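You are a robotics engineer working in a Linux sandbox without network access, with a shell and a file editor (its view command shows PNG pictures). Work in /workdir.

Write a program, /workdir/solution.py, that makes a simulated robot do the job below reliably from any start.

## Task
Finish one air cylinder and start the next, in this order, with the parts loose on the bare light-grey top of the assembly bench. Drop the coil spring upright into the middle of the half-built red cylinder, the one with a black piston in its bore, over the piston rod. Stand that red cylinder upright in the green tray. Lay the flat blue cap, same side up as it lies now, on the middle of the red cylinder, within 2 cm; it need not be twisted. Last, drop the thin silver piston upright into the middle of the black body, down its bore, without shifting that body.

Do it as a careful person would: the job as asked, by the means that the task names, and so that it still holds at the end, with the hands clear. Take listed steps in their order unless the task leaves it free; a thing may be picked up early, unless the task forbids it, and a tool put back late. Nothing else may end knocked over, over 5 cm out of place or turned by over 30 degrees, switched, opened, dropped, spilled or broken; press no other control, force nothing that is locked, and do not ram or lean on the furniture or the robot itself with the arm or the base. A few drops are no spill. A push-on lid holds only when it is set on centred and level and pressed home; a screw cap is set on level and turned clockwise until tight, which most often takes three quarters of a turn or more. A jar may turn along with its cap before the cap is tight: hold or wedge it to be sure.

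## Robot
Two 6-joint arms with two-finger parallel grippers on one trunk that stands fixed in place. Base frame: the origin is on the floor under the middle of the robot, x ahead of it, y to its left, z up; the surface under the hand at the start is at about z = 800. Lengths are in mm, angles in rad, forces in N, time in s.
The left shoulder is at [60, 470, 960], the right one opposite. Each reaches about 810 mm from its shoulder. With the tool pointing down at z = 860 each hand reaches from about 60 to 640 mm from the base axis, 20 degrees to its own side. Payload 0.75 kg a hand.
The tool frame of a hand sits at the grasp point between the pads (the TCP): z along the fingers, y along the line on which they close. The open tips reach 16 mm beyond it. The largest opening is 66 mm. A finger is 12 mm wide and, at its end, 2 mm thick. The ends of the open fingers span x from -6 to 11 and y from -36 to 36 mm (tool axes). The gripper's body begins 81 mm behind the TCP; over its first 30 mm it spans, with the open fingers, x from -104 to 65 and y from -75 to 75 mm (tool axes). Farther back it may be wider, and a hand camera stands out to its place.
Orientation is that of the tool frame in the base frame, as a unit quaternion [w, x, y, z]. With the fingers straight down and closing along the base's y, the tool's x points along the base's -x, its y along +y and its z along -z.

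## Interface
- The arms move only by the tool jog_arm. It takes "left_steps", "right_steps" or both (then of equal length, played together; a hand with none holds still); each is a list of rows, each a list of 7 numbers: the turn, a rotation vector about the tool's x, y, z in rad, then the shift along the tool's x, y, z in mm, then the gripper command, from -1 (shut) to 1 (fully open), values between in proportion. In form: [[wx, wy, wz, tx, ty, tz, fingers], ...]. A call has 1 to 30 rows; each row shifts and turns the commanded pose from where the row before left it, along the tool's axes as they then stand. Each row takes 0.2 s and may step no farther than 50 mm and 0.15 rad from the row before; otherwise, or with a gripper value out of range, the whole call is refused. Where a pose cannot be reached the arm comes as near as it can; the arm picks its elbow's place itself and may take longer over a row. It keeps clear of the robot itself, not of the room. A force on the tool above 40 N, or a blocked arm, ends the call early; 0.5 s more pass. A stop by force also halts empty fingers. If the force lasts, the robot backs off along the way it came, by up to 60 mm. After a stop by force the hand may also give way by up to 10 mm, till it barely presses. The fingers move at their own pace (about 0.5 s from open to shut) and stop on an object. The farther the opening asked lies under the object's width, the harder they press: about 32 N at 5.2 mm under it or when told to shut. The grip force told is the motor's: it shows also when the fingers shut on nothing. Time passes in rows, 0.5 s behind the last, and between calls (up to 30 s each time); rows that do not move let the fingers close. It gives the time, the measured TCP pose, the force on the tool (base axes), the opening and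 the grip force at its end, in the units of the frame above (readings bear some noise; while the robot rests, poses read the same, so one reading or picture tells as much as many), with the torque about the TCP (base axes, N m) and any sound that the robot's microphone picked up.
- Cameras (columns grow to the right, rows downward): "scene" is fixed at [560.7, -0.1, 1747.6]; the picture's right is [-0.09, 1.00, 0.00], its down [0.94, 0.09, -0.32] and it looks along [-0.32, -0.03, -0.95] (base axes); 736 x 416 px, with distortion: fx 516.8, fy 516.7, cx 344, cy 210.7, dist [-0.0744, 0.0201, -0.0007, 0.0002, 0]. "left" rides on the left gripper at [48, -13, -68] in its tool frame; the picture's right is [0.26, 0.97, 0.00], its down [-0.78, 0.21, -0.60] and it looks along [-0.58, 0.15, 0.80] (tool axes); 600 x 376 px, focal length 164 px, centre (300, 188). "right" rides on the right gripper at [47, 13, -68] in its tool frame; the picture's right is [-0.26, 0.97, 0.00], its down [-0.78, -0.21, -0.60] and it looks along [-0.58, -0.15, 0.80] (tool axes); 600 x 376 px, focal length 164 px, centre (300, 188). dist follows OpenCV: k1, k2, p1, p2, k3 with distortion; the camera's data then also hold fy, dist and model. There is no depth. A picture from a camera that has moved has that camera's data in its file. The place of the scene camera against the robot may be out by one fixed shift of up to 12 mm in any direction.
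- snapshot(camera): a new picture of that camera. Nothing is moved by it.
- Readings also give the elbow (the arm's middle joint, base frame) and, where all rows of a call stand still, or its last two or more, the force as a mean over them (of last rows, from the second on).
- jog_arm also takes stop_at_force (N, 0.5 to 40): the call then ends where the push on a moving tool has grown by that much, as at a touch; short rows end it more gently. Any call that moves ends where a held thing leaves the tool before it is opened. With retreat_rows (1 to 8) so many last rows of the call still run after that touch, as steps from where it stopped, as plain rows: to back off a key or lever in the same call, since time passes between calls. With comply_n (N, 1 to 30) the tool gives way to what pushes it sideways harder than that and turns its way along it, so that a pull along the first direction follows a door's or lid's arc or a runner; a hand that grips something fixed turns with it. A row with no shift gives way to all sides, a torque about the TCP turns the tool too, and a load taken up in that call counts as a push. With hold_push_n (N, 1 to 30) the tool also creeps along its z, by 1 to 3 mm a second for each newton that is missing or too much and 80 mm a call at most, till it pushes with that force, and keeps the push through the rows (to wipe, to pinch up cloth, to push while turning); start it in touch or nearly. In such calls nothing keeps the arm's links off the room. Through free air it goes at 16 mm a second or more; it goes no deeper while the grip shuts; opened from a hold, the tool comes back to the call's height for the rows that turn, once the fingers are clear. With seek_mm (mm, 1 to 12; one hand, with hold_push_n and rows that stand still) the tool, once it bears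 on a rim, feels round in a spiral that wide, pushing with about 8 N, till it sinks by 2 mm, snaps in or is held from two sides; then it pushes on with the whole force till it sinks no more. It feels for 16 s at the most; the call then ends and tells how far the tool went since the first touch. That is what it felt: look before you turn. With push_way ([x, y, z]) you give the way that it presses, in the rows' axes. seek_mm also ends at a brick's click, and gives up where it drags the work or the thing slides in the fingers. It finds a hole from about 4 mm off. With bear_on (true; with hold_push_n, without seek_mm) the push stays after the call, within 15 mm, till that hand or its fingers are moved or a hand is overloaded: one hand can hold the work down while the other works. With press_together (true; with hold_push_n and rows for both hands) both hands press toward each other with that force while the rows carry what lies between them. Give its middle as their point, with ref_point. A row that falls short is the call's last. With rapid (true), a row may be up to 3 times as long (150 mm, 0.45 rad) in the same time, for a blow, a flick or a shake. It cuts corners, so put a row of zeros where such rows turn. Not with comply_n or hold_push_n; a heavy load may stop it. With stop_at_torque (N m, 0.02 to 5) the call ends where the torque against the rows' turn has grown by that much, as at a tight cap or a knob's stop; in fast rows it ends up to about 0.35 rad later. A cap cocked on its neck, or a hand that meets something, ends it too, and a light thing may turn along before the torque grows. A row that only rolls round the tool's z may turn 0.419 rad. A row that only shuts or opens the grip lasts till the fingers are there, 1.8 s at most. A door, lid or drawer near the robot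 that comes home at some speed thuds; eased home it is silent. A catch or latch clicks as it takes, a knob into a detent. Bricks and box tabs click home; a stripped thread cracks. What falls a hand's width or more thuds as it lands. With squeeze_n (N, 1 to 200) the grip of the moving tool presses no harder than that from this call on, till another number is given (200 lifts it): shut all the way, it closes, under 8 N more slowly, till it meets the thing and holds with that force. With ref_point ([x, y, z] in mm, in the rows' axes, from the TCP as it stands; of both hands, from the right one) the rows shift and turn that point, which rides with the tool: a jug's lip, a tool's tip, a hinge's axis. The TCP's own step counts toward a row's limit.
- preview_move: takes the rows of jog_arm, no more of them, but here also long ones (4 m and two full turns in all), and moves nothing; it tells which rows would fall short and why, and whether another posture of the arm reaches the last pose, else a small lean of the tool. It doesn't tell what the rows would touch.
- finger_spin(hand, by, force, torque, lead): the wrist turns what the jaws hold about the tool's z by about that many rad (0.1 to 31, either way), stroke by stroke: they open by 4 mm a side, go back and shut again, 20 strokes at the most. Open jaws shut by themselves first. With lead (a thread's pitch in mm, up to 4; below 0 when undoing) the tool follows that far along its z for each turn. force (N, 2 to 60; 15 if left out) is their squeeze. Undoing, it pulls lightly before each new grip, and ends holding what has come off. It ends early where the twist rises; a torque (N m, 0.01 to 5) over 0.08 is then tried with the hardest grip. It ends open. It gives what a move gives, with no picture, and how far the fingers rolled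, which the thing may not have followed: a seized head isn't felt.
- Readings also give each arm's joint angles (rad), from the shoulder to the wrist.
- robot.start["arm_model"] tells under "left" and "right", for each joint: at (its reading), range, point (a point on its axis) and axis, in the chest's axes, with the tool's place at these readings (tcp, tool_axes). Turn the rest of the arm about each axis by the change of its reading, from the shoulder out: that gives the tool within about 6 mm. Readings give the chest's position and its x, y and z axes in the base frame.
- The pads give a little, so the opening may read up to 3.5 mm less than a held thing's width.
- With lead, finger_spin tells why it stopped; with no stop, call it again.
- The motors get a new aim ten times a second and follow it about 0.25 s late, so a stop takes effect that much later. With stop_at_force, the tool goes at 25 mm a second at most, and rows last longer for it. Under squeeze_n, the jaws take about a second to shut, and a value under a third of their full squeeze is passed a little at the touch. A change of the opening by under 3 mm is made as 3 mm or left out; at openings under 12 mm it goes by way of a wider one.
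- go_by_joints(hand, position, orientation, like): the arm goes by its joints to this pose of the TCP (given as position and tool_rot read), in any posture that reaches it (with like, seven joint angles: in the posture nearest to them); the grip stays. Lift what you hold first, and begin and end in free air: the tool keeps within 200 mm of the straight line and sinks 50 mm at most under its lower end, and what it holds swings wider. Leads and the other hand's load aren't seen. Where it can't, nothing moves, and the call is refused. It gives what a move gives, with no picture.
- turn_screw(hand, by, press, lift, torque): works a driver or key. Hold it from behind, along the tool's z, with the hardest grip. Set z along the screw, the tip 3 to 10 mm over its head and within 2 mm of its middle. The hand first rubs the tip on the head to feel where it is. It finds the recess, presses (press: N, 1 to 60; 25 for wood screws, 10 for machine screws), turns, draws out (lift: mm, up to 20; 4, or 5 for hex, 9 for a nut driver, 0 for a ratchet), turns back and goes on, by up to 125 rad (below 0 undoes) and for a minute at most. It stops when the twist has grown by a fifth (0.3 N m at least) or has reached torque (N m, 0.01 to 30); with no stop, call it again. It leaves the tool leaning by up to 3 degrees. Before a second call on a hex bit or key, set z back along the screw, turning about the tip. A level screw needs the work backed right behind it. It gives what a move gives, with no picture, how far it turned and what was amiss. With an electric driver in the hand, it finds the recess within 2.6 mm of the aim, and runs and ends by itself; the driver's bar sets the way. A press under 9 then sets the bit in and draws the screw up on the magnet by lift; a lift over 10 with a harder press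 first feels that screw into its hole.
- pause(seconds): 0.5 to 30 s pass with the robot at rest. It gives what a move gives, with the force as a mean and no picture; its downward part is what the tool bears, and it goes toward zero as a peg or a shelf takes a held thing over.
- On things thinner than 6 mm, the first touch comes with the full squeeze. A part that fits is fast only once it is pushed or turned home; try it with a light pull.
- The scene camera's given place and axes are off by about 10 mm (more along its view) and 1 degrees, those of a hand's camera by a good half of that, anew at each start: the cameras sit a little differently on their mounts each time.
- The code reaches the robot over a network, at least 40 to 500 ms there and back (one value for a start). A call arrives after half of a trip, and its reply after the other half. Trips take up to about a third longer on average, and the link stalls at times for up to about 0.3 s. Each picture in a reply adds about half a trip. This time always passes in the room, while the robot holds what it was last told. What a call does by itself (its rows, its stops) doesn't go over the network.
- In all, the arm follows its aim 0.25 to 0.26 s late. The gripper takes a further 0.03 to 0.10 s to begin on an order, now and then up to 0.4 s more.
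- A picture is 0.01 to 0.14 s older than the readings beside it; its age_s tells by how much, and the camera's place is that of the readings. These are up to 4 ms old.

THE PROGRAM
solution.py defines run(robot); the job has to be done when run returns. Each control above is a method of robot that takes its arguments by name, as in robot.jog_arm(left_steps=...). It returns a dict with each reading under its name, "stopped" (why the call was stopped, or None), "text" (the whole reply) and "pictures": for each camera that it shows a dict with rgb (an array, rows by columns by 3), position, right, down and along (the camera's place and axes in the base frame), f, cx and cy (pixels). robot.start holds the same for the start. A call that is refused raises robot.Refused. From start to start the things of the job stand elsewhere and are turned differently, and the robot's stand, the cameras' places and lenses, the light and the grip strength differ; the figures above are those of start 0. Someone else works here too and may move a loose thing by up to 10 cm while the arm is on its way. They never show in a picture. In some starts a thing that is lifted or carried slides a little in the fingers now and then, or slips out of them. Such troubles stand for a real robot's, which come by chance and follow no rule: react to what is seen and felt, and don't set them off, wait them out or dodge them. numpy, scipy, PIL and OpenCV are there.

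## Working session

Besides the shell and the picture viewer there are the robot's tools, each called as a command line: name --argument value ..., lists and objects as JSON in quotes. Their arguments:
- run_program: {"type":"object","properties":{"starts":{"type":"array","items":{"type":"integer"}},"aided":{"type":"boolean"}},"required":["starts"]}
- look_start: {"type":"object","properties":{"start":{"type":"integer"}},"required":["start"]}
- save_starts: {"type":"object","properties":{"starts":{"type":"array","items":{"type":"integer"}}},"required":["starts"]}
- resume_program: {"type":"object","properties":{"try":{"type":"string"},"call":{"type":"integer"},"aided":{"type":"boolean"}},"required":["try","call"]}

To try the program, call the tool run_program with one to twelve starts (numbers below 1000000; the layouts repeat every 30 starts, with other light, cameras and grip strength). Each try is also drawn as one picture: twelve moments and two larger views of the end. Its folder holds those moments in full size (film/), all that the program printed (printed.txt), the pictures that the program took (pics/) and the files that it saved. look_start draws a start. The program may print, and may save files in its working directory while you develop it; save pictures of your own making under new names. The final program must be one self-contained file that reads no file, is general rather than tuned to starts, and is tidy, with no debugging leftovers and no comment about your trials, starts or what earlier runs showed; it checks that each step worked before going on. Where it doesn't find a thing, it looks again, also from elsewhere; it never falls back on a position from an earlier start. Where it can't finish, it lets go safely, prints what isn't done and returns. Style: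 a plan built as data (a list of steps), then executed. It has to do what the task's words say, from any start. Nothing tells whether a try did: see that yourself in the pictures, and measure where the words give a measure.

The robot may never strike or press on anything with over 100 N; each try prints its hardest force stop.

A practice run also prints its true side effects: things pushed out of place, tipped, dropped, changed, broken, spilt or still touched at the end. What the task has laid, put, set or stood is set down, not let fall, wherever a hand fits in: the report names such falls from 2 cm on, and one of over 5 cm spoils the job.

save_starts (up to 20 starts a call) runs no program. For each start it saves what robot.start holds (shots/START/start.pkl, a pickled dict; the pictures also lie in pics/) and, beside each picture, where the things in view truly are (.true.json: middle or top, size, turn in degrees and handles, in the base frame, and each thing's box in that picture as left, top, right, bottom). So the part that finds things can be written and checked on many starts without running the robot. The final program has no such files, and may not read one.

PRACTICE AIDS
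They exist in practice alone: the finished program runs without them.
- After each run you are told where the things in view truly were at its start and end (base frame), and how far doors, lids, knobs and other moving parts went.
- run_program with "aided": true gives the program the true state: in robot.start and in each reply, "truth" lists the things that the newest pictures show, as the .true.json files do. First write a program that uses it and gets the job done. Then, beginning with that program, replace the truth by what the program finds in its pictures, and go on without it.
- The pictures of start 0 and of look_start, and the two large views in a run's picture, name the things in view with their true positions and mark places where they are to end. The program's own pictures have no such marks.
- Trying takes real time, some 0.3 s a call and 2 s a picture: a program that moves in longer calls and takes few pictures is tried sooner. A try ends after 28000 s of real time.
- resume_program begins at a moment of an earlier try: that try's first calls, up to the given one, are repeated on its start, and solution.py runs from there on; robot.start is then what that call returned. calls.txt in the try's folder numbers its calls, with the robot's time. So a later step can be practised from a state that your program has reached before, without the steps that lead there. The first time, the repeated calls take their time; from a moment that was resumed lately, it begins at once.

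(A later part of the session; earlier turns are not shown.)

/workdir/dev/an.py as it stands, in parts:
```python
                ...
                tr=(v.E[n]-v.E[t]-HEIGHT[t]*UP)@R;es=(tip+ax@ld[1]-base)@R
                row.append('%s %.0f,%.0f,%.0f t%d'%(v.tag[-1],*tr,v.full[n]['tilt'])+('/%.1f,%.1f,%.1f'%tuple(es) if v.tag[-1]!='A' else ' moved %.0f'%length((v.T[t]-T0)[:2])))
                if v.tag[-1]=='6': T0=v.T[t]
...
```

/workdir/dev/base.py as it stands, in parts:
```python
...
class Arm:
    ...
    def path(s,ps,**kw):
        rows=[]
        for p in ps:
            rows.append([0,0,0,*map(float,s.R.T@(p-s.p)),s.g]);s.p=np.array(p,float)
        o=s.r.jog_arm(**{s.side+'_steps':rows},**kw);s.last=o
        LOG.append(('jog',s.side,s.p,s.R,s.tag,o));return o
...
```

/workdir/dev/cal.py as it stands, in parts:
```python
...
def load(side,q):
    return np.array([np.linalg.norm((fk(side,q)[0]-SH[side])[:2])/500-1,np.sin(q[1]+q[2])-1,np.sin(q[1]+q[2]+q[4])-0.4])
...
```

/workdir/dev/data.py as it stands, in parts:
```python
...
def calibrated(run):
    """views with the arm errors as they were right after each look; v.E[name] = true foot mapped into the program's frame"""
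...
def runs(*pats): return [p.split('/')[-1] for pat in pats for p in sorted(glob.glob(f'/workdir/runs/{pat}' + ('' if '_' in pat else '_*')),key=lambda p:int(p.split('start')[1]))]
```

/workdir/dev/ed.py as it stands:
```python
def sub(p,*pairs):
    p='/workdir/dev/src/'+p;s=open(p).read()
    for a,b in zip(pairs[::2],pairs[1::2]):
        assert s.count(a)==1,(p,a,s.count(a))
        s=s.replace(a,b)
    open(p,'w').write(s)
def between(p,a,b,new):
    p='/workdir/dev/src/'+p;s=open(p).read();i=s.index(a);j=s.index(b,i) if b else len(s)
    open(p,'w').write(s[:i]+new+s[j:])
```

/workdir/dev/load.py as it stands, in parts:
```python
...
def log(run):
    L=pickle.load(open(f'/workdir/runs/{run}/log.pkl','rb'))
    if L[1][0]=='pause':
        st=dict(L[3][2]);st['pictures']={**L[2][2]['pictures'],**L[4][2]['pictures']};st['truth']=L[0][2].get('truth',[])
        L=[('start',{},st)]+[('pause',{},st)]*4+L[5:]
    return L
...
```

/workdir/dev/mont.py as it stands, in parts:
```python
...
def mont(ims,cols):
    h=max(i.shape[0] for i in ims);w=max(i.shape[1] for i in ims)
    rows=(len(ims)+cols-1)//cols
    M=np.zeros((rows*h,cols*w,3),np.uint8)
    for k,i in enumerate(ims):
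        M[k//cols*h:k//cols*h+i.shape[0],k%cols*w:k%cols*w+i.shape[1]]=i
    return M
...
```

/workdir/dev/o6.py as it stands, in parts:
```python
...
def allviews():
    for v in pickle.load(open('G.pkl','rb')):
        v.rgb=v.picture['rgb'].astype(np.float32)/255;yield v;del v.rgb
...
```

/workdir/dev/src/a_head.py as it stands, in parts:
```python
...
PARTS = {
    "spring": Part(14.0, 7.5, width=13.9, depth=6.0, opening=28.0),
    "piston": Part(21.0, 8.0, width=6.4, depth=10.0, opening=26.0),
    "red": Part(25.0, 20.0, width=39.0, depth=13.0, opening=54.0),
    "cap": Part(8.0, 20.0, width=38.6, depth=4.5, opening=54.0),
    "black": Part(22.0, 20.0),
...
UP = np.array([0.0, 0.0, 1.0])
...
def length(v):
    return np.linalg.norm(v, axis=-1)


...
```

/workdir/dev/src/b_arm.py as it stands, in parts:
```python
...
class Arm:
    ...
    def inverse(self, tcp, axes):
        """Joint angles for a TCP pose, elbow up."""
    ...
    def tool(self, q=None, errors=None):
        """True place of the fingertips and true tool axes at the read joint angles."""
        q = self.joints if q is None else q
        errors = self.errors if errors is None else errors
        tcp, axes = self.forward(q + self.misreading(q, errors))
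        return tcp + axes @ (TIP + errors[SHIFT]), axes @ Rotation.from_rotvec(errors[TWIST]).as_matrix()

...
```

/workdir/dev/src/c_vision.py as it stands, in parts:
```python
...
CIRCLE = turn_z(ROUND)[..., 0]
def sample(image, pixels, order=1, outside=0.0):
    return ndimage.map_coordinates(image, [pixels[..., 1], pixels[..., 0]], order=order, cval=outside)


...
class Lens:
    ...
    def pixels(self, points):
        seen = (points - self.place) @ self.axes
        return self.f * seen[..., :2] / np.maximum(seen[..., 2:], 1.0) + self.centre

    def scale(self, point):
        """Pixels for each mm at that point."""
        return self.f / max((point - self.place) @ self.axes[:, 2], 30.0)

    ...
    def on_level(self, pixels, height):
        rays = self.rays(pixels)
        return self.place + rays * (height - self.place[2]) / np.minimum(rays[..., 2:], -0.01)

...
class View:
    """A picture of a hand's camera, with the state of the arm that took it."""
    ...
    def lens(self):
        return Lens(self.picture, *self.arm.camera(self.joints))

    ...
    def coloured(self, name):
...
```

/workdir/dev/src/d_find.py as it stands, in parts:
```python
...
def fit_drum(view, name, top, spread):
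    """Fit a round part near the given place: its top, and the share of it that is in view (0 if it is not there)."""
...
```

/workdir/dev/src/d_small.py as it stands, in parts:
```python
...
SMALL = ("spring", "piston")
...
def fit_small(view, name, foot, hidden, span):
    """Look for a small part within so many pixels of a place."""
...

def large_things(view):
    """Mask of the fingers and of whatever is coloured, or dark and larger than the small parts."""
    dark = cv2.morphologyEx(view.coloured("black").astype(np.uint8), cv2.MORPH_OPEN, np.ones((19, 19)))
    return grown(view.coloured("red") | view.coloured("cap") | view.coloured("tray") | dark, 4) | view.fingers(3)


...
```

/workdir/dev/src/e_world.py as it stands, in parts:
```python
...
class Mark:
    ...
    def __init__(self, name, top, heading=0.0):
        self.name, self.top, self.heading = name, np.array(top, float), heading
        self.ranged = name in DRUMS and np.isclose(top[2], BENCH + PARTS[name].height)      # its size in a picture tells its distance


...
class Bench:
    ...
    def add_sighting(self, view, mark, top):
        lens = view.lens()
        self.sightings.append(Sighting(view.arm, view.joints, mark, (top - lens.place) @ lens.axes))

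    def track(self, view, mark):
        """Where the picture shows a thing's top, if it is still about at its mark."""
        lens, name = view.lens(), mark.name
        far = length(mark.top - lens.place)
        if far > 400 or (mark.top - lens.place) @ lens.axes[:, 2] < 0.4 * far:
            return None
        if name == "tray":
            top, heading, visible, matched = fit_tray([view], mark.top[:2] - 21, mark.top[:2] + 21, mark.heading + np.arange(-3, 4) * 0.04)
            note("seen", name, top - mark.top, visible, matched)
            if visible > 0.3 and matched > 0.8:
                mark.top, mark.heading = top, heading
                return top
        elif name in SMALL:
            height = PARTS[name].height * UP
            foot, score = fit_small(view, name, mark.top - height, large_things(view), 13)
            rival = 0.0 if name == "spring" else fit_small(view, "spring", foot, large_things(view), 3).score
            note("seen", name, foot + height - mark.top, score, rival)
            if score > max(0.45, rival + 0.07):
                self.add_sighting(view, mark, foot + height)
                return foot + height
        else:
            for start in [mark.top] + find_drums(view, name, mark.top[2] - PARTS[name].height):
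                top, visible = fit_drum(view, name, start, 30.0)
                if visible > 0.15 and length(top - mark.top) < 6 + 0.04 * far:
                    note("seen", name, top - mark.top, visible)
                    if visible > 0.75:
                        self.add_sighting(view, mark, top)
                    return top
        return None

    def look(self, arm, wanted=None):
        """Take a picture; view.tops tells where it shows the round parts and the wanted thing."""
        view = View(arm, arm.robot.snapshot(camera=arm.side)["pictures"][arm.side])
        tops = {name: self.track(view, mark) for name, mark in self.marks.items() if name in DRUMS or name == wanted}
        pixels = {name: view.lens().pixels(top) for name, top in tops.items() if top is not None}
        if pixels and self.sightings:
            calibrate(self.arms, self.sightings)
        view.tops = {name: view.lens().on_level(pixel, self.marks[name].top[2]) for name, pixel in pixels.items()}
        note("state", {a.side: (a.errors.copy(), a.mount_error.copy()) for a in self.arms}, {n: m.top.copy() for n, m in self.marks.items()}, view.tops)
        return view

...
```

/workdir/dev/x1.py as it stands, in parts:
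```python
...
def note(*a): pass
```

```bash
cd /workdir/dev; cat > y1.py <<'E'
from data import *
import json,load
def from_pics(run,name,arm,width):
    p=json.load(open(f'/workdir/runs/{run}/pics/{name}.json'));p['rgb']=cv2.imread(f'/workdir/runs/{run}/pics/{name}.png')[:,:,::-1].copy()
    a=copy.copy(arm);l,_,r=np.linalg.svd(np.array([p['right'],p['down'],p['along']]).T);A=l@r@a.given_mount[1].T
    a.joints=a.inverse(p['position']-A@a.given_mount[0],A);a.width=width
    return View(a,p)
if __name__=='__main__':
    V=calibrated('023_start96');ref=[v for v in V if v.tag=='piston6'][0];m=ref.marks['black'];ims=[]
    fo=load.fit_outline
    def spy(image,hidden,outline,*a):
        global last
        r=fo(image,hidden,outline,*a);last=(image,hidden,outline,r,a[0]);return r
    load.fit_outline=spy
    for n in (251,259,265,273,280,290):
        v=from_pics('022_start96',f'{n}_left',ref.arm,6.4);t,vis=fit_drum(v,'black',m,30.);L=v.lens()
        print(n,'tip',v.arm.tool(v.joints)[0]-m,'coarse',last[4]-m,'fit',t-m,L.on_level(L.pixels(t),m[2])-m,vis,last[3][1:])
        c=np.rint(L.pixels(m)).astype(int);im=cv2.resize((255*(v.rgb[c[1]-40:c[1]+40,c[0]-40:c[0]+40,::-1])**0.7).astype(np.uint8),None,fx=6,fy=6,interpolation=cv2.INTER_CUBIC)
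        for top,col in ((m,(0,255,0)),(t,(0,0,255))):
            P=last[2](top)[0]
            for p,h in zip(P,sample(last[1],P,0,1)):
                if not h: cv2.circle(im,tuple(np.rint((p-c+40.5)*6).astype(int)),1,col,-1)
        ims.append(im)
    cv2.imwrite('a.png',mont(ims,3))
E
python y1.py
```

```text
251 tip [-44.1   17.72  28.66] coarse [-0.62  1.71  0.  ] fit [-0.87  1.68 -0.82] [-1.17  1.9   0.  ] 0.8 (np.float64(0.8), np.float64(0.9791666666666666))
259 tip [-1.65  3.05 18.8 ] coarse [0.17 1.48 0.  ] fit [-0.98  1.77 -0.58] [-1.    1.86  0.  ] 0.0 (np.float64(0.3333333333333333), np.float64(0.6))
265 tip [-44.31  16.52  31.62] coarse [-0.62  1.74  0.  ] fit [-0.97  1.58 -0.74] [-1.24  1.76  0.  ] 0.825 (np.float64(0.825), np.float64(0.9494949494949495))
273 tip [-1.38  1.53 20.61] coarse [-0.56  1.59  0.  ] fit [-1.05  1.54 -0.51] [-1.07  1.61  0.  ] 0.275 (np.float64(0.275), np.float64(0.6666666666666666))
280 tip [-2.23  1.46 11.95] coarse [-0.51  1.48  0.  ] fit [-1.1   1.5  -0.65] [-1.13  1.6   0.  ] 0.3416666666666667 (np.float64(0.3416666666666667), np.float64(0.7560975609756098))
290 tip [-1.08  1.79 11.31] coarse [0.17 1.38 0.  ] fit [-0.71  1.31 -0.68] [-0.73  1.42  0.  ] 0.325 (np.float64(0.325), np.float64(0.7435897435897436))
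```

View /workdir/dev/a.png

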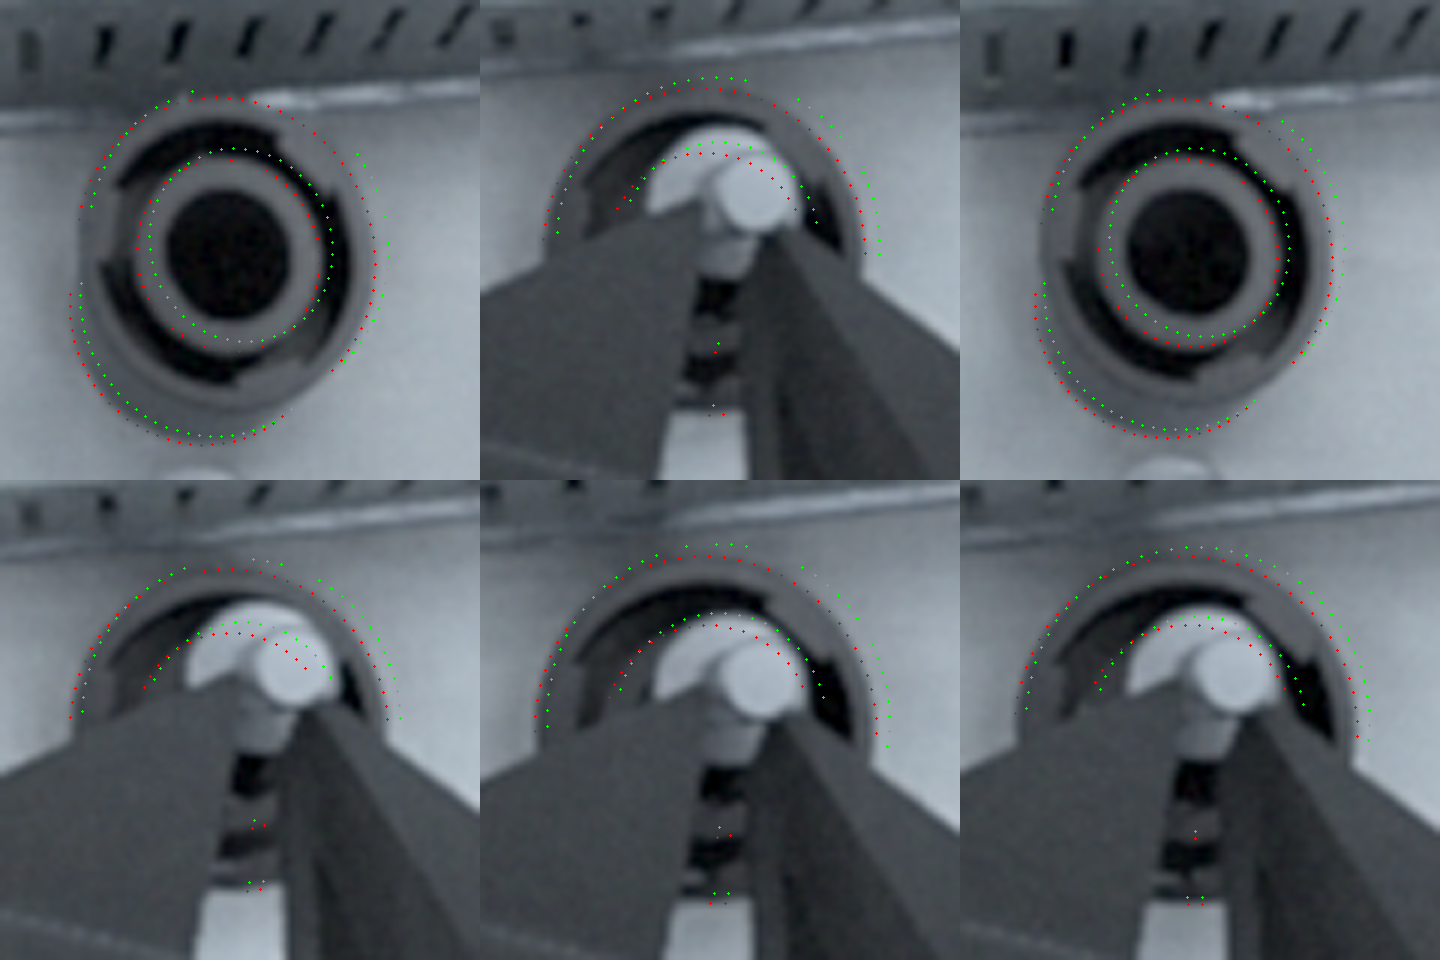

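```bash
cd /workdir/dev; cat > y2.py <<'E'
from y1 import *
V=calibrated('023_start96');ref=[v for v in V if v.tag=='piston3'][0];m=ref.marks['piston'];ims=[]
print('mark',m,'true',ref.E['piston'])
def crop(v,at,pts):
    L=v.lens();c=np.rint(L.pixels(at)).astype(int);im=cv2.resize((255*(v.rgb[c[1]-25:c[1]+25,c[0]-25:c[0]+25,::-1])).astype(np.uint8),None,fx=6,fy=6,interpolation=cv2.INTER_CUBIC)
    for p in L.pixels(pts): cv2.circle(im,tuple(np.rint((p-c+25.5)*6).astype(int)),1,(0,0,255),-1)
    ims.append(im)
shape=lambda f:np.r_[f+7.7*CIRCLE[::8]+3*UP,f+3.3*CIRCLE[::12]+20.5*UP]
for vs in ([from_pics('022_start96',f'{n}_left',ref.arm,w) for n,w in ((223,26),(227,26),(238,26),(251,6.4),(290,6.4))],[[v for v in V if v.tag==t][0] for t in('piston0','piston2','piston3','piston6','piston8')]):
    for v in vs:
        tip,A=v.arm.tool(v.joints)
        if v.width>10:
            f,s=fit_small(v,'piston',m-21*UP,large_things(v),13);print('tip',tip-m,'fit',f+21*UP-m,s);crop(v,m-10*UP,shape(f))
        else: crop(v,tip,shape(tip+A@[-5.9,0,8.62]))
cv2.imwrite('a.png',mont(ims,5))
E
python y2.py; sed -n 195,228p ../runs/022_start96/calls.txt | tr '\n' ';'
```

```text
mark [526.54 -28.97 821.  ] true [524.39 -27.92 800.  ]
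tip [-38.71  28.81  38.74] fit [-1.07  1.82  0.  ] 0.8549350850405966
tip [-1.96  2.8  12.3 ] fit [-0.38  1.69  0.  ] 0.5944619794693572
tip [-0.51  1.22  2.77] fit [-3.85  5.08  0.  ] 0.5596126000824042
tip [-38.91  26.99  37.25] fit [-1.11  0.79  0.  ] 0.8575398723238309
tip [-2.15  1.15 12.  ] fit [-0.53  0.16  0.  ] 0.7299429300907359
tip [ 0.37 -0.09  4.4 ] fit [ 0.33 -0.3   0.  ] 0.46383884586609614
195 239.3 s go_by_joints;196 241.0 s jog_arm;197 241.1 s snapshot;198 242.3 s jog_arm;199 243.2 s jog_arm;200 244.0 s jog_arm;201 244.8 s jog_arm;202 245.7 s jog_arm;203 246.6 s jog_arm;204 247.5 s jog_arm;205 248.3 s jog_arm;206 249.2 s jog_arm;207 249.3 s snapshot;208 250.5 s jog_arm;209 251.4 s jog_arm;210 252.2 s jog_arm;211 253.1 s jog_arm;212 253.9 s jog_arm;213 254.8 s jog_arm;214 255.6 s jog_arm;215 256.5 s jog_arm;216 257.5 s jog_arm;217 259.4 s jog_arm;218 261.9 s jog_arm;219 262.1 s snapshot;220 264.0 s jog_arm;221 264.8 s go_by_joints;222 266.6 s jog_arm;223 267.5 s jog_arm;224 268.4 s jog_arm;225 269.3 s jog_arm;226 270.2 s jog_arm;227 270.3 s snapshot;228 272.1 s jog_arm;
```

View /workdir/dev/a.png

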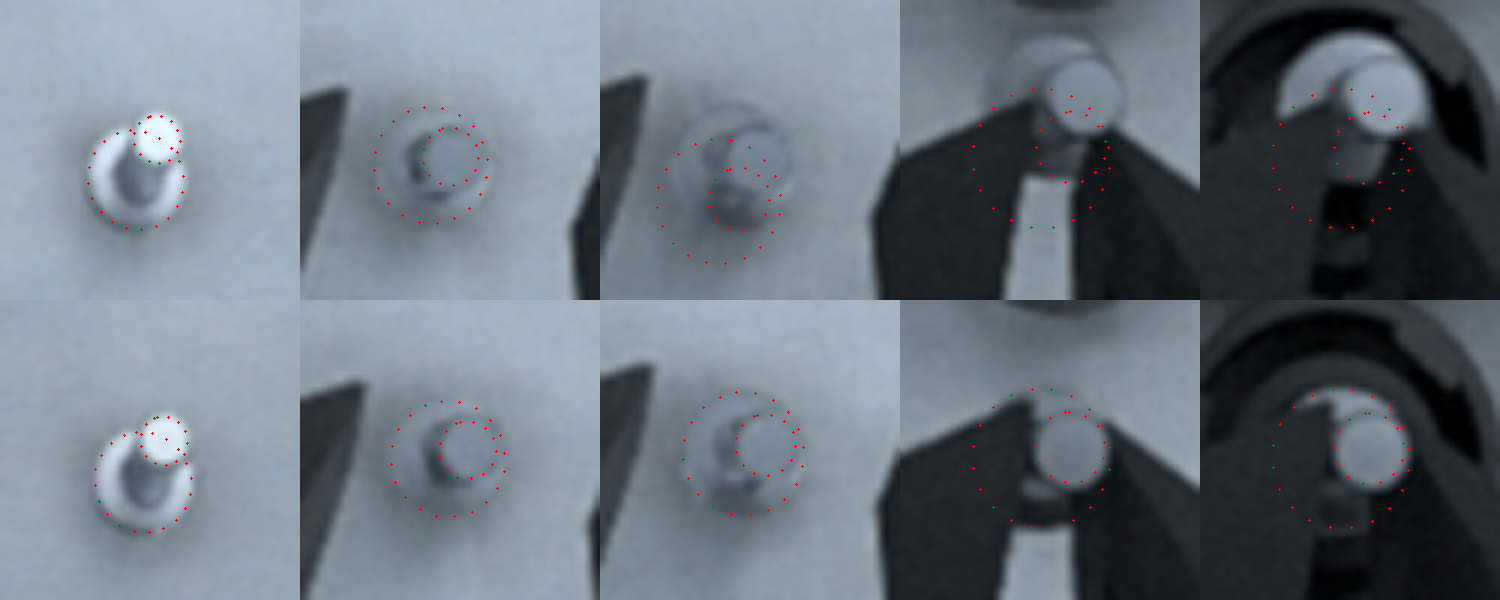

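```bash
cd /workdir/dev; cat > y3.py <<'E'
from data import *
R={}
for run in runs('014','015','016','017','019','020','021','023'):
    tag=None;last={}
    for e in log(run):
        if e[0]!='note': continue
        if len(e)==2: tag=e[1]
        if e[1]=='seen' and e[2] in SMALL: sc=e[4]
        if e[1]=='state' and tag and tag[:-1] in SMALL and tag[-1] in '023':
            n=tag[:-1]
            if n in e[4]:
                if tag[-1]!='0' and n in last: R.setdefault(tag,[]).append((length(e[4][n]-last[n]),sc,int(run[9:])))
                if tag[-1]=='0': R.setdefault(tag,[]).append((0,sc,int(run[9:])))
                last[n]=e[4][n]
            elif tag[-1]!='0': print('lost',run,tag,sc)
for k,r in R.items():
    r=np.array(r);print(k,len(r),'jump',np.percentile(r[:,0],[50,80,90,95,100]),r[np.argsort(-r[:,0])[:4],2],'score',np.percentile(r[:,1],[0,5,20,50]))
E
python y3.py; cat rel.py; cat inhand.py | head -30
```

```text
lost 016_start55 spring2 0.24305993506545293
lost 017_start58 spring2 0.12161685824991744
lost 019_start58 spring2 0.09778872225290507
lost 019_start65 spring3 0.4437798361970367
lost 019_start66 spring2 0.14532767138101585
lost 020_start70 piston2 0.20211312694357841
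lost 020_start75 spring2 0.13749059605879815
lost 020_start80 piston2 0.7249012381060127
lost 020_start83 spring3 0.34658100984115064
lost 021_start77 spring2 0.2519949359318297
lost 021_start78 piston2 0.15921602437645963
lost 021_start82 spring2 0.1272263912831914
lost 021_start84 spring2 0.18225087287549005
lost 023_start97 spring3 0.4186227322537427
spring0 68 jump [0. 0. 0. 0. 0.] [40. 41. 42. 43.] score [0.67 0.71 0.81 0.86]
spring2 60 jump [0.4  0.64 0.97 1.22 1.93] [87. 61. 79. 68.] score [0.74 0.78 0.83 0.88]
spring3 57 jump [0.25 0.48 0.63 0.85 4.1 ] [83. 72. 61. 86.] score [0.45 0.72 0.79 0.84]
piston0 51 jump [0. 0. 0. 0. 0.] [44. 46. 47. 48.] score [0.5  0.52 0.58 0.63]
piston2 48 jump [0.66 1.02 1.17 1.39 6.07] [53. 61. 70. 69.] score [0.48 0.56 0.65 0.72]
piston3 48 jump [0.36 0.65 0.92 1.07 7.17] [53. 69. 96. 66.] score [0.46 0.53 0.61 0.67]
from data import *
# rel.py part runs : readings round the release
n=sys.argv[1];t=dict(spring='red',red='red',cap='red',piston='black')[n];verbose=len(runs(*sys.argv[2:]))<4
for run in runs(*sys.argv[2:]):
    V=calibrated(run);L=log(run)
    if not any(v.tag==n+'A' for v in V): continue
    v9=next(v for v in V if v.tag==n+'9');vA=next(v for v in V if v.tag==n+'A');a=v9.arm;i=next(i for i,e in enumerate(L) if e==('note',n+'9') ) if 0 else next(i for i,e in enumerate(L) if e[0]=='note' and e[1]==n+'9')
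    tip0=a.tool(v9.joints)[0];R=turn_z(a.bearing(tip0));rows=[]
    for j in range(i-16,i+5):
        e=L[j]
        if e[0]=='jog_arm': a.read(e[2]);rows.append((j-i,(a.tool()[0]-tip0)@R,a.width,np.array(e[2][a.side+'_force'])@R))
    if verbose:
        for r in rows: print(*r)
    op=next(r for r in rows if r[0]>0);pre=[r for r in rows if r[0]<0]
    print(run[4:],'end',next(e for e in L[i::-1] if e[:2]==('note','end'))[2]@R,'open',op[1].round(1),'dF',(pre[-1][3]-op[3]).round(),'moved',((vA.T[t]-v9.T[t])@R).round(),'tilt',v9.full[n]['tilt'],v9.full[t]['tilt'])
from data import *
# inhand.py parts runs : true foot in tool frame minus assumed, tilt, width
for run in runs(*sys.argv[2:]):
    V=calibrated(run);L=log(run);k=-1;ld=None;row=[]
    for e in L+[('note','load',None)]:
        if e[0]=='snapshot':
            k+=1;v=V[k]
            if ld and v.tag[:-1]==ld[0] and v.tag[-1] in '45678' and ld[0] in sys.argv[1]:
                n=ld[0];tip,ax=v.arm.tool(v.joints)
                row.append('%s %.0f,%.0f,%.0f t%d w%.1f'%(v.tag[-1],*((v.E[n]-tip)@ax-ld[1]),v.full[n]['tilt'],v.width))
        elif e[:2]==('note','load'):
            if row: print(run[9:],ld[0],' | '.join(row[:3]+row[-1:]))
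            ld=e[2];row=[]
```

```bash
cd /workdir/dev; cat > y4.py <<'E'
from o6 import *
ims={}
for v in allviews():
    if v.tag in sys.argv[1:] and (v.tag,v.run) not in ims:
        tip,A=v.arm.tool(v.joints);L=v.lens();c=np.rint(L.pixels(tip-(8*UP if v.tag[-1] in '23' else 35*UP if v.tag[-1]=='A' else 0))).astype(int)
        im=cv2.resize(v.picture['rgb'][c[1]-20:c[1]+20,c[0]-20:c[0]+20,::-1],None,fx=3,fy=3,interpolation=cv2.INTER_CUBIC)
        ims[v.tag,v.run]=cv2.putText(im,v.run[9:],(2,10),0,0.35,(0,255,255))
cv2.imwrite('a.png',mont([im for t in sys.argv[1:] for im in [i for k,i in ims.items() if k[0]==t][-36:]],12))
E
python y4.py piston3 piston6 piston8
```

```text
(no output)
```

View /workdir/dev/a.png

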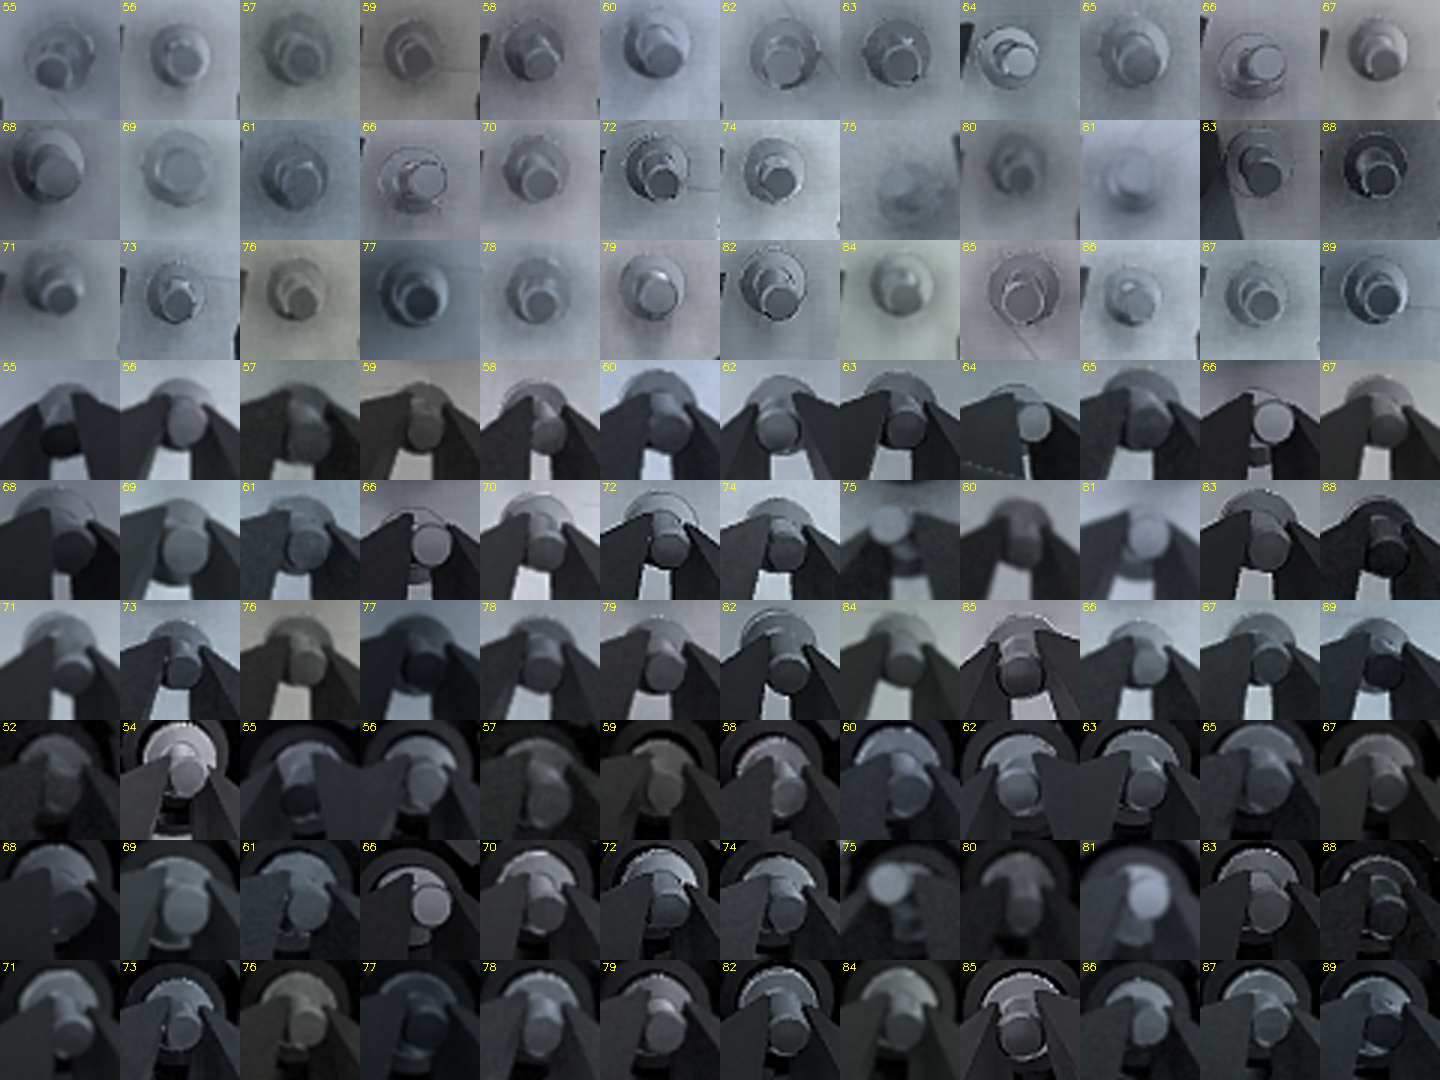

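```bash
cd /workdir/dev; cat > y5.py <<'E'
from data import *
for n in SMALL:
  row=[]
  for run in runs('017','019','020','021','023'):
    tag=None
    for e in log(run):
        if e[0]!='note': continue
        if len(e)==2: tag=e[1]
        if e[1]=='gap': push=e[3]
        if e[1]=='end' and tag[:-1]==n: row.append('%s:%.1f%s/%.0f'%(run[9:],e[2][2],'B'*bool(push>0.01),push*1000))
  print(n,*row)
E
python y5.py; python - <<'E'
import sys;sys.path.insert(0,'/workdir/dev')
from y1 import *
import o6
ims=[];V=calibrated('023_start96')
vs=[v for v in o6.allviews() if v.tag=='pistonA'][-23:];w=from_pics('022_start96','306_left',V[-1].arm,66);w.tops={'black':V[-1].tops['black']+[-1,1.5,0]};w.run='022_start96'
for v in vs+[w]:
    if 'black' not in v.tops: continue
    L=v.lens();c=np.rint(L.pixels(v.tops['black'])).astype(int)
    im=cv2.resize(v.picture['rgb'][c[1]-24:c[1]+24,c[0]-24:c[0]+24,::-1],None,fx=3,fy=3,interpolation=cv2.INTER_CUBIC)
    ims.append(cv2.putText(im,v.run[9:],(2,10),0,0.35,(0,255,255)))
cv2.imwrite('/workdir/dev/a.png',mont(ims,8))
E
```

```text
spring 56:3.5/3 57:5.9/7 58:6.6/1 59:3.6/3 58:2.1/2 60:1.7/3 62:2.9/0 63:1.9/1 64:1.5/2 65:1.8/2 66:2.5/0 67:5.8/0 68:3.1/3 69:2.3/8 61:1.5/6 66:1.7/7 70:3.4/2 71:1.9/10 72:1.1B/14 73:1.5/7 74:1.6/9 75:2.7/0 80:1.6B/11 81:-0.3B/13 83:5.6/4 88:2.8B/11 71:4.6/7 73:1.5/8 76:1.5/6 77:2.9/1 78:1.5/2 79:2.6/3 82:1.9/1 84:1.6/2 85:2.0/0 86:2.8/0 87:2.4/2 89:2.6/2 96:1.7/0 97:1.6/8
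piston 56:1.9B/12 57:6.2/1 59:8.2/3 58:4.7/0 60:3.9/4 62:-0.0B/13 63:0.5B/14 64:3.6/2 65:4.4/5 67:1.6B/13 68:0.8B/12 69:4.4/3 61:4.0/6 66:3.6/6 70:3.6/2 71:4.3/0 72:0.5B/13 74:1.0B/13 75:0.5B/13 80:5.1/0 81:3.8/8 83:-2.2B/13 88:2.1B/14 71:3.2/2 73:3.5/2 76:3.0/1 77:3.4/2 78:0.3B/11 79:5.5/0 82:3.1/2 84:4.0/2 85:3.4/3 86:4.9/2 87:4.9/0 89:4.4/0 96:3.6/4 97:5.1/2
```

View /workdir/dev/a.png

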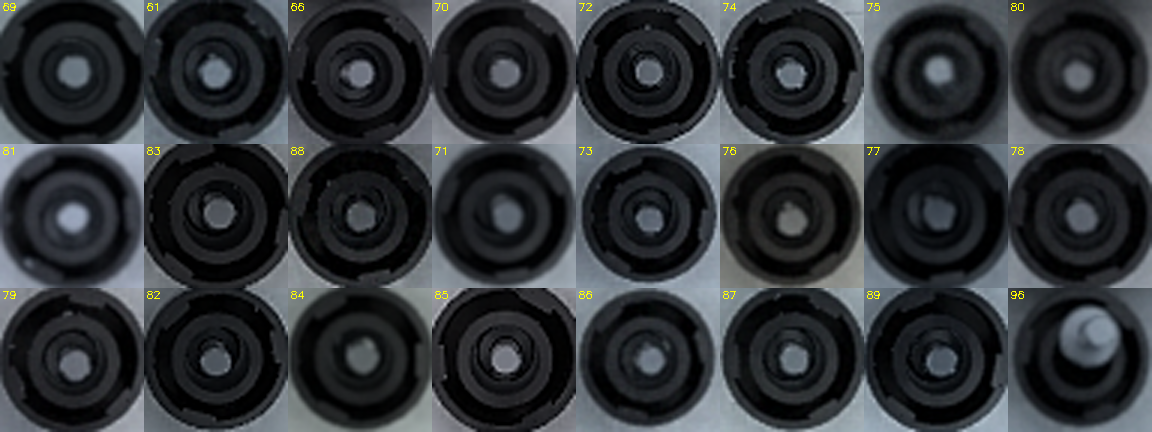

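```bash
cd /workdir/dev; cat > y6.py <<'E'
from y1 import *
import os
# cache of close looks at small parts: (view, name, previous sighting)
if not os.path.exists('C.pkl'):
    C=[]
    for run in runs('014','015','016','017','019','020','021','023'):
        V=calibrated(run)[:60]
        for i,(u,v) in enumerate(zip(V,V[1:])):
            n=v.tag[:-1]
            if n in SMALL and v.tag[-1] in '023' and u.tag!=v.tag and n in u.marks:
                v.arm.robot=None;v.run,v.i,v.name,v.prev=run,i+1,n,u.marks[n];v.moved=length(v.T[n]-u.T[n]) if n in u.T and n in v.T else 0;del v.rgb;C.append(v)
    ref=[v for v in C if v.run=='023_start96' and v.tag=='piston3'][0];v=from_pics('022_start96','238_left',ref.arm,26);v.run,v.i,v.name,v.tag,v.prev,v.moved='022_start96',0,'piston','piston3',ref.marks['piston']+[-0.4,1.7,0],0;C.append(v)
    pickle.dump(C,open('C.pkl','wb'))
C=pickle.load(open('C.pkl','rb'))
for v in C: v.rgb=v.picture['rgb'].astype(np.float32)/255
def crop(v,at,feet,txt):
    L=v.lens();c=np.rint(L.pixels(at)).astype(int);im=cv2.resize(cv2.getRectSubPix(v.picture['rgb'][:,:,::-1].copy(),(51,51),tuple(c.astype(float))),None,fx=4,fy=4,interpolation=cv2.INTER_CUBIC)
    for f,col in zip(feet,((0,255,0),(0,0,255))):
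        for p in L.pixels(np.r_[f+7.5*CIRCLE[::10],f+(3.3 if v.name=='piston' else 7.5)*CIRCLE[::14]+HEIGHT[v.name]*UP]): cv2.circle(im,tuple(np.rint((p-c+25.5)*4).astype(int)),1,col,-1)
    return cv2.putText(im,f'{v.run[9:]} {v.tag} {txt}',(2,12),0,0.4,(0,255,255))
if __name__=='__main__':
    ims=[]
    for v in C:
        if v.tag[-1]=='0': continue
        p=v.prev-HEIGHT[v.name]*UP;f,s=fit_small(v,v.name,p,large_things(v),13);g,t=fit_small(v,v.name,p,large_things(v),2)
        if length(f-p)>1.8 or s<0.47:
            print(v.run,v.tag,'moved %.0f'%v.moved,'wide',(f-p)[:2],'%.2f'%s,'near',(g-p)[:2],'%.2f'%t)
            if v.moved<9: ims.append(crop(v,p+7*UP,(p,f),'%.2f'%s))
    cv2.imwrite('a.png',mont(ims,6))
E
python y6.py
```

```text
014_start40 spring2 moved 0 wide [-1.65 -1.92] 0.88 near [ 0.5  -0.75] 0.48
014_start40 spring3 moved 0 wide [1.35 1.02] 0.40 near [0.24 1.23] 0.00
014_start41 spring2 moved 0 wide [-1.64  0.79] 0.89 near [-1.62  0.78] 0.88
014_start42 spring2 moved 0 wide [1.89 2.  ] 0.91 near [-0.32  0.94] 0.38
014_start42 spring3 moved 0 wide [1.79 1.39] 0.84 near [-0.13  0.39] 0.34
014_start43 spring2 moved 0 wide [ 1.76 -0.72] 0.86 near [-0.05 -0.28] 0.50
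014_start43 spring3 moved 0 wide [ 1.76 -0.87] 0.87 near [-0.07 -0.41] 0.41
015_start45 spring3 moved 0 wide [2.02 0.72] 0.91 near [0.19 0.99] 0.47
015_start47 spring3 moved 0 wide [ 1.11 -1.57] 0.87 near [ 1.1 -1.6] 0.87
015_start47 piston2 moved 0 wide [ 0.77 -1.81] 0.74 near [ 0.78 -1.81] 0.73
015_start47 piston3 moved 0 wide [ 0.97 -1.88] 0.67 near [ 0.76 -2.06] 0.56
015_start48 spring2 moved 0 wide [0.14 1.82] 0.90 near [0.51 0.08] 0.53
015_start48 spring3 moved 0 wide [0.59 1.73] 0.88 near [0.83 0.14] 0.55
015_start49 spring2 moved 0 wide [ 1.65 -1.3 ] 0.86 near [1.14 0.38] 0.57
015_start49 spring3 moved 0 wide [ 1.53 -1.63] 0.82 near [0.9 0.3] 0.40
016_start51 spring2 moved 0 wide [1.46 2.13] 0.89 near [-0.42  0.89] 0.37
016_start51 spring3 moved 0 wide [1.   1.61] 0.79 near [1.02 1.58] 0.78
016_start53 spring2 moved 0 wide [-2.13 -2.02] 0.84 near [-1.24  0.19] 0.29
016_start53 spring3 moved 0 wide [-1.3   1.94] 0.55 near [-0.67  0.66] 0.51
016_start53 piston2 moved 0 wide [-3.76 -1.46] 0.70 near [-3.03 -1.63] 0.68
016_start53 piston3 moved 0 wide [-4.23 -3.84] 0.58 near [-2.61 -0.49] 0.51
016_start54 spring3 moved 0 wide [1.93 0.06] 0.88 near [0.24 0.71] 0.51
016_start54 piston2 moved 0 wide [ 1.81 -0.06] 0.73 near [ 1.74 -0.04] 0.72
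016_start54 piston3 moved 0 wide [ 2.07 -0.39] 0.68 near [0.16 0.3 ] 0.51
016_start55 spring2 moved 64 wide [ -5.21 -12.63] 0.26 near [-1.08 -1.34] 0.07
016_start55 spring2 moved 0 wide [-3.47 -0.14] 0.86 near [ 0. -0.] 0.23
016_start55 spring3 moved 0 wide [-3.37 -0.29] 0.83 near [ 0.07 -0.73] 0.26
016_start55 piston2 moved 0 wide [-2.91  0.  ] 0.80 near [-0.85  1.72] 0.56
016_start55 piston3 moved 0 wide [-2.35  0.15] 0.68 near [ 0. -0.] 0.42
017_start58 spring2 moved 57 wide [-7.23  9.1 ] 0.12 near [-0.91  1.58] 0.06
019_start58 spring2 moved 71 wide [-7.24 11.26] 0.10 near [1.32 0.88] 0.05
019_start65 spring3 moved 0 wide [-5.1   0.68] 0.44 near [1.57 0.5 ] 0.00
019_start66 spring2 moved 73 wide [ -1.19 -10.69] 0.15 near [ 2.31 -0.73] 0.05
019_start69 piston3 moved 0 wide [ 0.88 -2.53] 0.56 near [ 0.49 -0.58] 0.58
020_start61 spring2 moved 0 wide [-1.01  1.62] 0.77 near [-0.48 -0.1 ] 0.50
020_start70 piston2 moved 54 wide [3.24 9.01] 0.20 near [1.51 2.71] 0.09
020_start75 spring2 moved 81 wide [-0.75 -6.21] 0.14 near [-2.15  0.19] 0.04
020_start83 spring3 moved 0 wide [-7.68 -0.43] 0.35 near [1.29 0.97] 0.00
020_start83 spring3 moved 0 wide [0.03 4.62] 0.45 near [1.3  0.99] 0.00
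021_start71 piston2 moved 0 wide [-0.95  2.25] 0.78 near [-0.99  2.26] 0.78
021_start77 spring2 moved 68 wide [2.15 9.42] 0.25 near [1.49 1.04] 0.08
021_start78 piston2 moved 77 wide [6.34 8.04] 0.16 near [ 0.85 -0.15] 0.03
021_start82 spring2 moved 72 wide [-5.37 11.49] 0.12 near [-0.27  0.04] 0.02
021_start84 spring2 moved 74 wide [11.58  7.56] 0.18 near [-0.39 -1.19] 0.06
023_start96 piston3 moved 0 wide [ 1.2  -1.01] 0.46 near [ 0.97 -0.83] 0.47
023_start97 spring3 moved 0 wide [ 7.05 -0.48] 0.42 near [1.5 0.9] 0.00
022_start96 piston3 moved 0 wide [-3.86  2.94] 0.56 near [0.37 1.66] 0.47
```

View /workdir/dev/a.png

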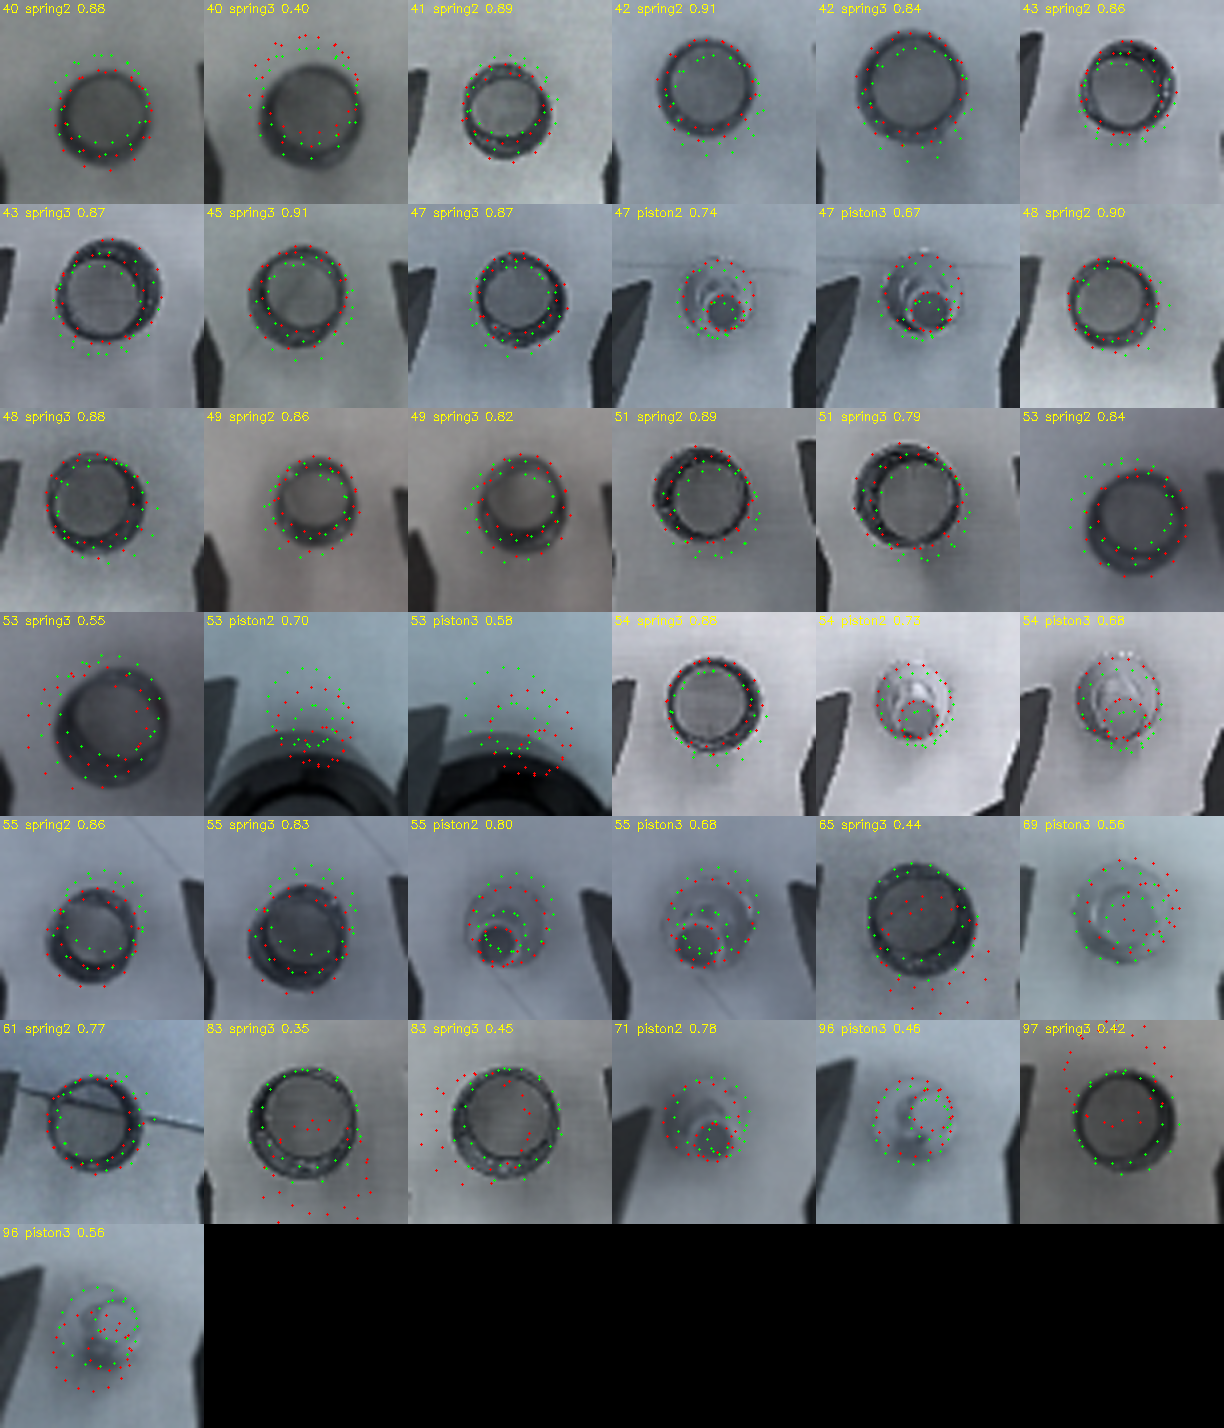

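```bash
cd /workdir/dev; python - <<'E'
from ed import *
sub('d_small.py','''def large_things(view):
    """Mask of the fingers and of whatever is coloured, or dark and larger than the small parts."""
    dark = cv2.morphologyEx(view.coloured("black").astype(np.uint8), cv2.MORPH_OPEN, np.ones((19, 19)))
''','''def large_things(view, scale=1.0):
    """Mask of the fingers and of whatever is coloured, or dark and larger than a small part at that scale."""
    dark = cv2.morphologyEx(view.coloured("black").astype(np.uint8), cv2.MORPH_OPEN, np.ones((round(19 * scale) | 1,) * 2))
''')
between('e_world.py','            height = PARTS[name].height * UP\n            foot, score','        else:\n            for start in','''            height, hidden = PARTS[name].height * UP, large_things(view, lens.scale(mark.top))
            if mark.last_seen is None:
                foot, score = fit_small(view, name, mark.top - height, hidden, 13)
                least = 0.45 if name == "spring" else max(0.45, fit_small(view, "spring", foot, hidden, 3).score + 0.07)
            else:      # it grows faint under the hand, so it is only followed from picture to picture
                (foot, score), least = fit_small(view, name, mark.last_seen - height, hidden, 3), 0.35
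            note("seen", name, foot + height - mark.top, score, least)
            if score > least:
                self.add_sighting(view, mark, foot + height)
                return foot + height
''')
sub('e_world.py','''heading
        self.ranged''','''heading
        self.last_seen = None
        self.ranged''','''        note("state"''','''        for name, top in view.tops.items():
            self.marks[name].last_seen = top
        note("state"''')
E
cat > y7.py <<'E'
from y6 import *
R={};ims=[]
for u,v in zip(C,C[1:]):
    n=v.name;h=HEIGHT[n]*UP;L=v.lens();hid=large_things(v,L.scale(v.prev))
    if v.tag[-1]=='0':
        f,s=fit_small(v,n,v.prev-h,hid,13);r=fit_small(v,'spring',f,hid,3).score if n=='piston' else 0
        if length((v.E[n]-v.prev)[:2])<12: R.setdefault(v.tag,[]).append((length(f+h-v.prev),s,int(v.run[9:]),s-r))
        continue
    if v.run[:3]=='022': p=v.prev
    elif u.run==v.run and u.i==v.i-1 and n in u.tops: p=u.tops[n]
    else: continue
    f,s=fit_small(v,n,p-h,hid,3);g,t=fit_small(v,n,p-h,hid,13)
    R.setdefault(v.tag+'moved'*bool(v.moved>9),[]).append((length(f+h-p),s,int(v.run[9:]),0))
    if v.moved<9 and (length(f-g)>0.4 or length(f+h-p)>1.3): ims.append(crop(v,p-h/2,(f,g),'%.2f %.2f'%(s,t)))
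for k,r in R.items():
    r=np.array(r);print(k,len(r),'jump',np.percentile(r[:,0],[50,80,90,95,100]),r[np.argsort(-r[:,0])[:4],2],'score',np.percentile(r[:,1],[0,5,20,50,100]),'lead',np.sort(r[:,3])[:4])
cv2.imwrite('a.png',mont(ims,6))
E
python y7.py
```

```text
spring3 60 jump [0.36 1.31 1.91 2.08 2.44] [53. 45. 49. 47.] score [0.41 0.69 0.78 0.83 0.91] lead [0. 0. 0. 0.]
spring0 55 jump [0.14 1.21 2.03 2.26 3.06] [55. 53. 43. 54.] score [0.67 0.71 0.81 0.86 0.92] lead [0.67 0.7  0.7  0.71]
spring2 49 jump [0.59 1.65 1.8  1.91 2.51] [51. 49. 87. 61.] score [0.5  0.77 0.84 0.88 0.93] lead [0. 0. 0. 0.]
piston0 43 jump [0.67 1.24 1.65 2.11 3.07] [61. 55. 54. 47.] score [0.42 0.53 0.58 0.63 0.86] lead [0.23 0.24 0.24 0.26]
piston2 42 jump [0.79 1.25 1.43 2.02 3.67] [53. 55. 47. 54.] score [0.53 0.56 0.64 0.72 0.89] lead [0. 0. 0. 0.]
piston3 48 jump [0.61 1.15 1.73 2.05 2.44] [55. 54. 75. 47.] score [0.47 0.52 0.59 0.66 0.79] lead [0. 0. 0. 0.]
spring2moved 8 jump [2.47 3.62 3.87 3.91 3.94] [84. 58. 58. 66.] score [0.03 0.03 0.05 0.06 0.08] lead [0. 0. 0. 0.]
piston2moved 2 jump [2.47 3.31 3.59 3.73 3.87] [70. 78.] score [0.05 0.05 0.06 0.08 0.11] lead [0. 0.]
```

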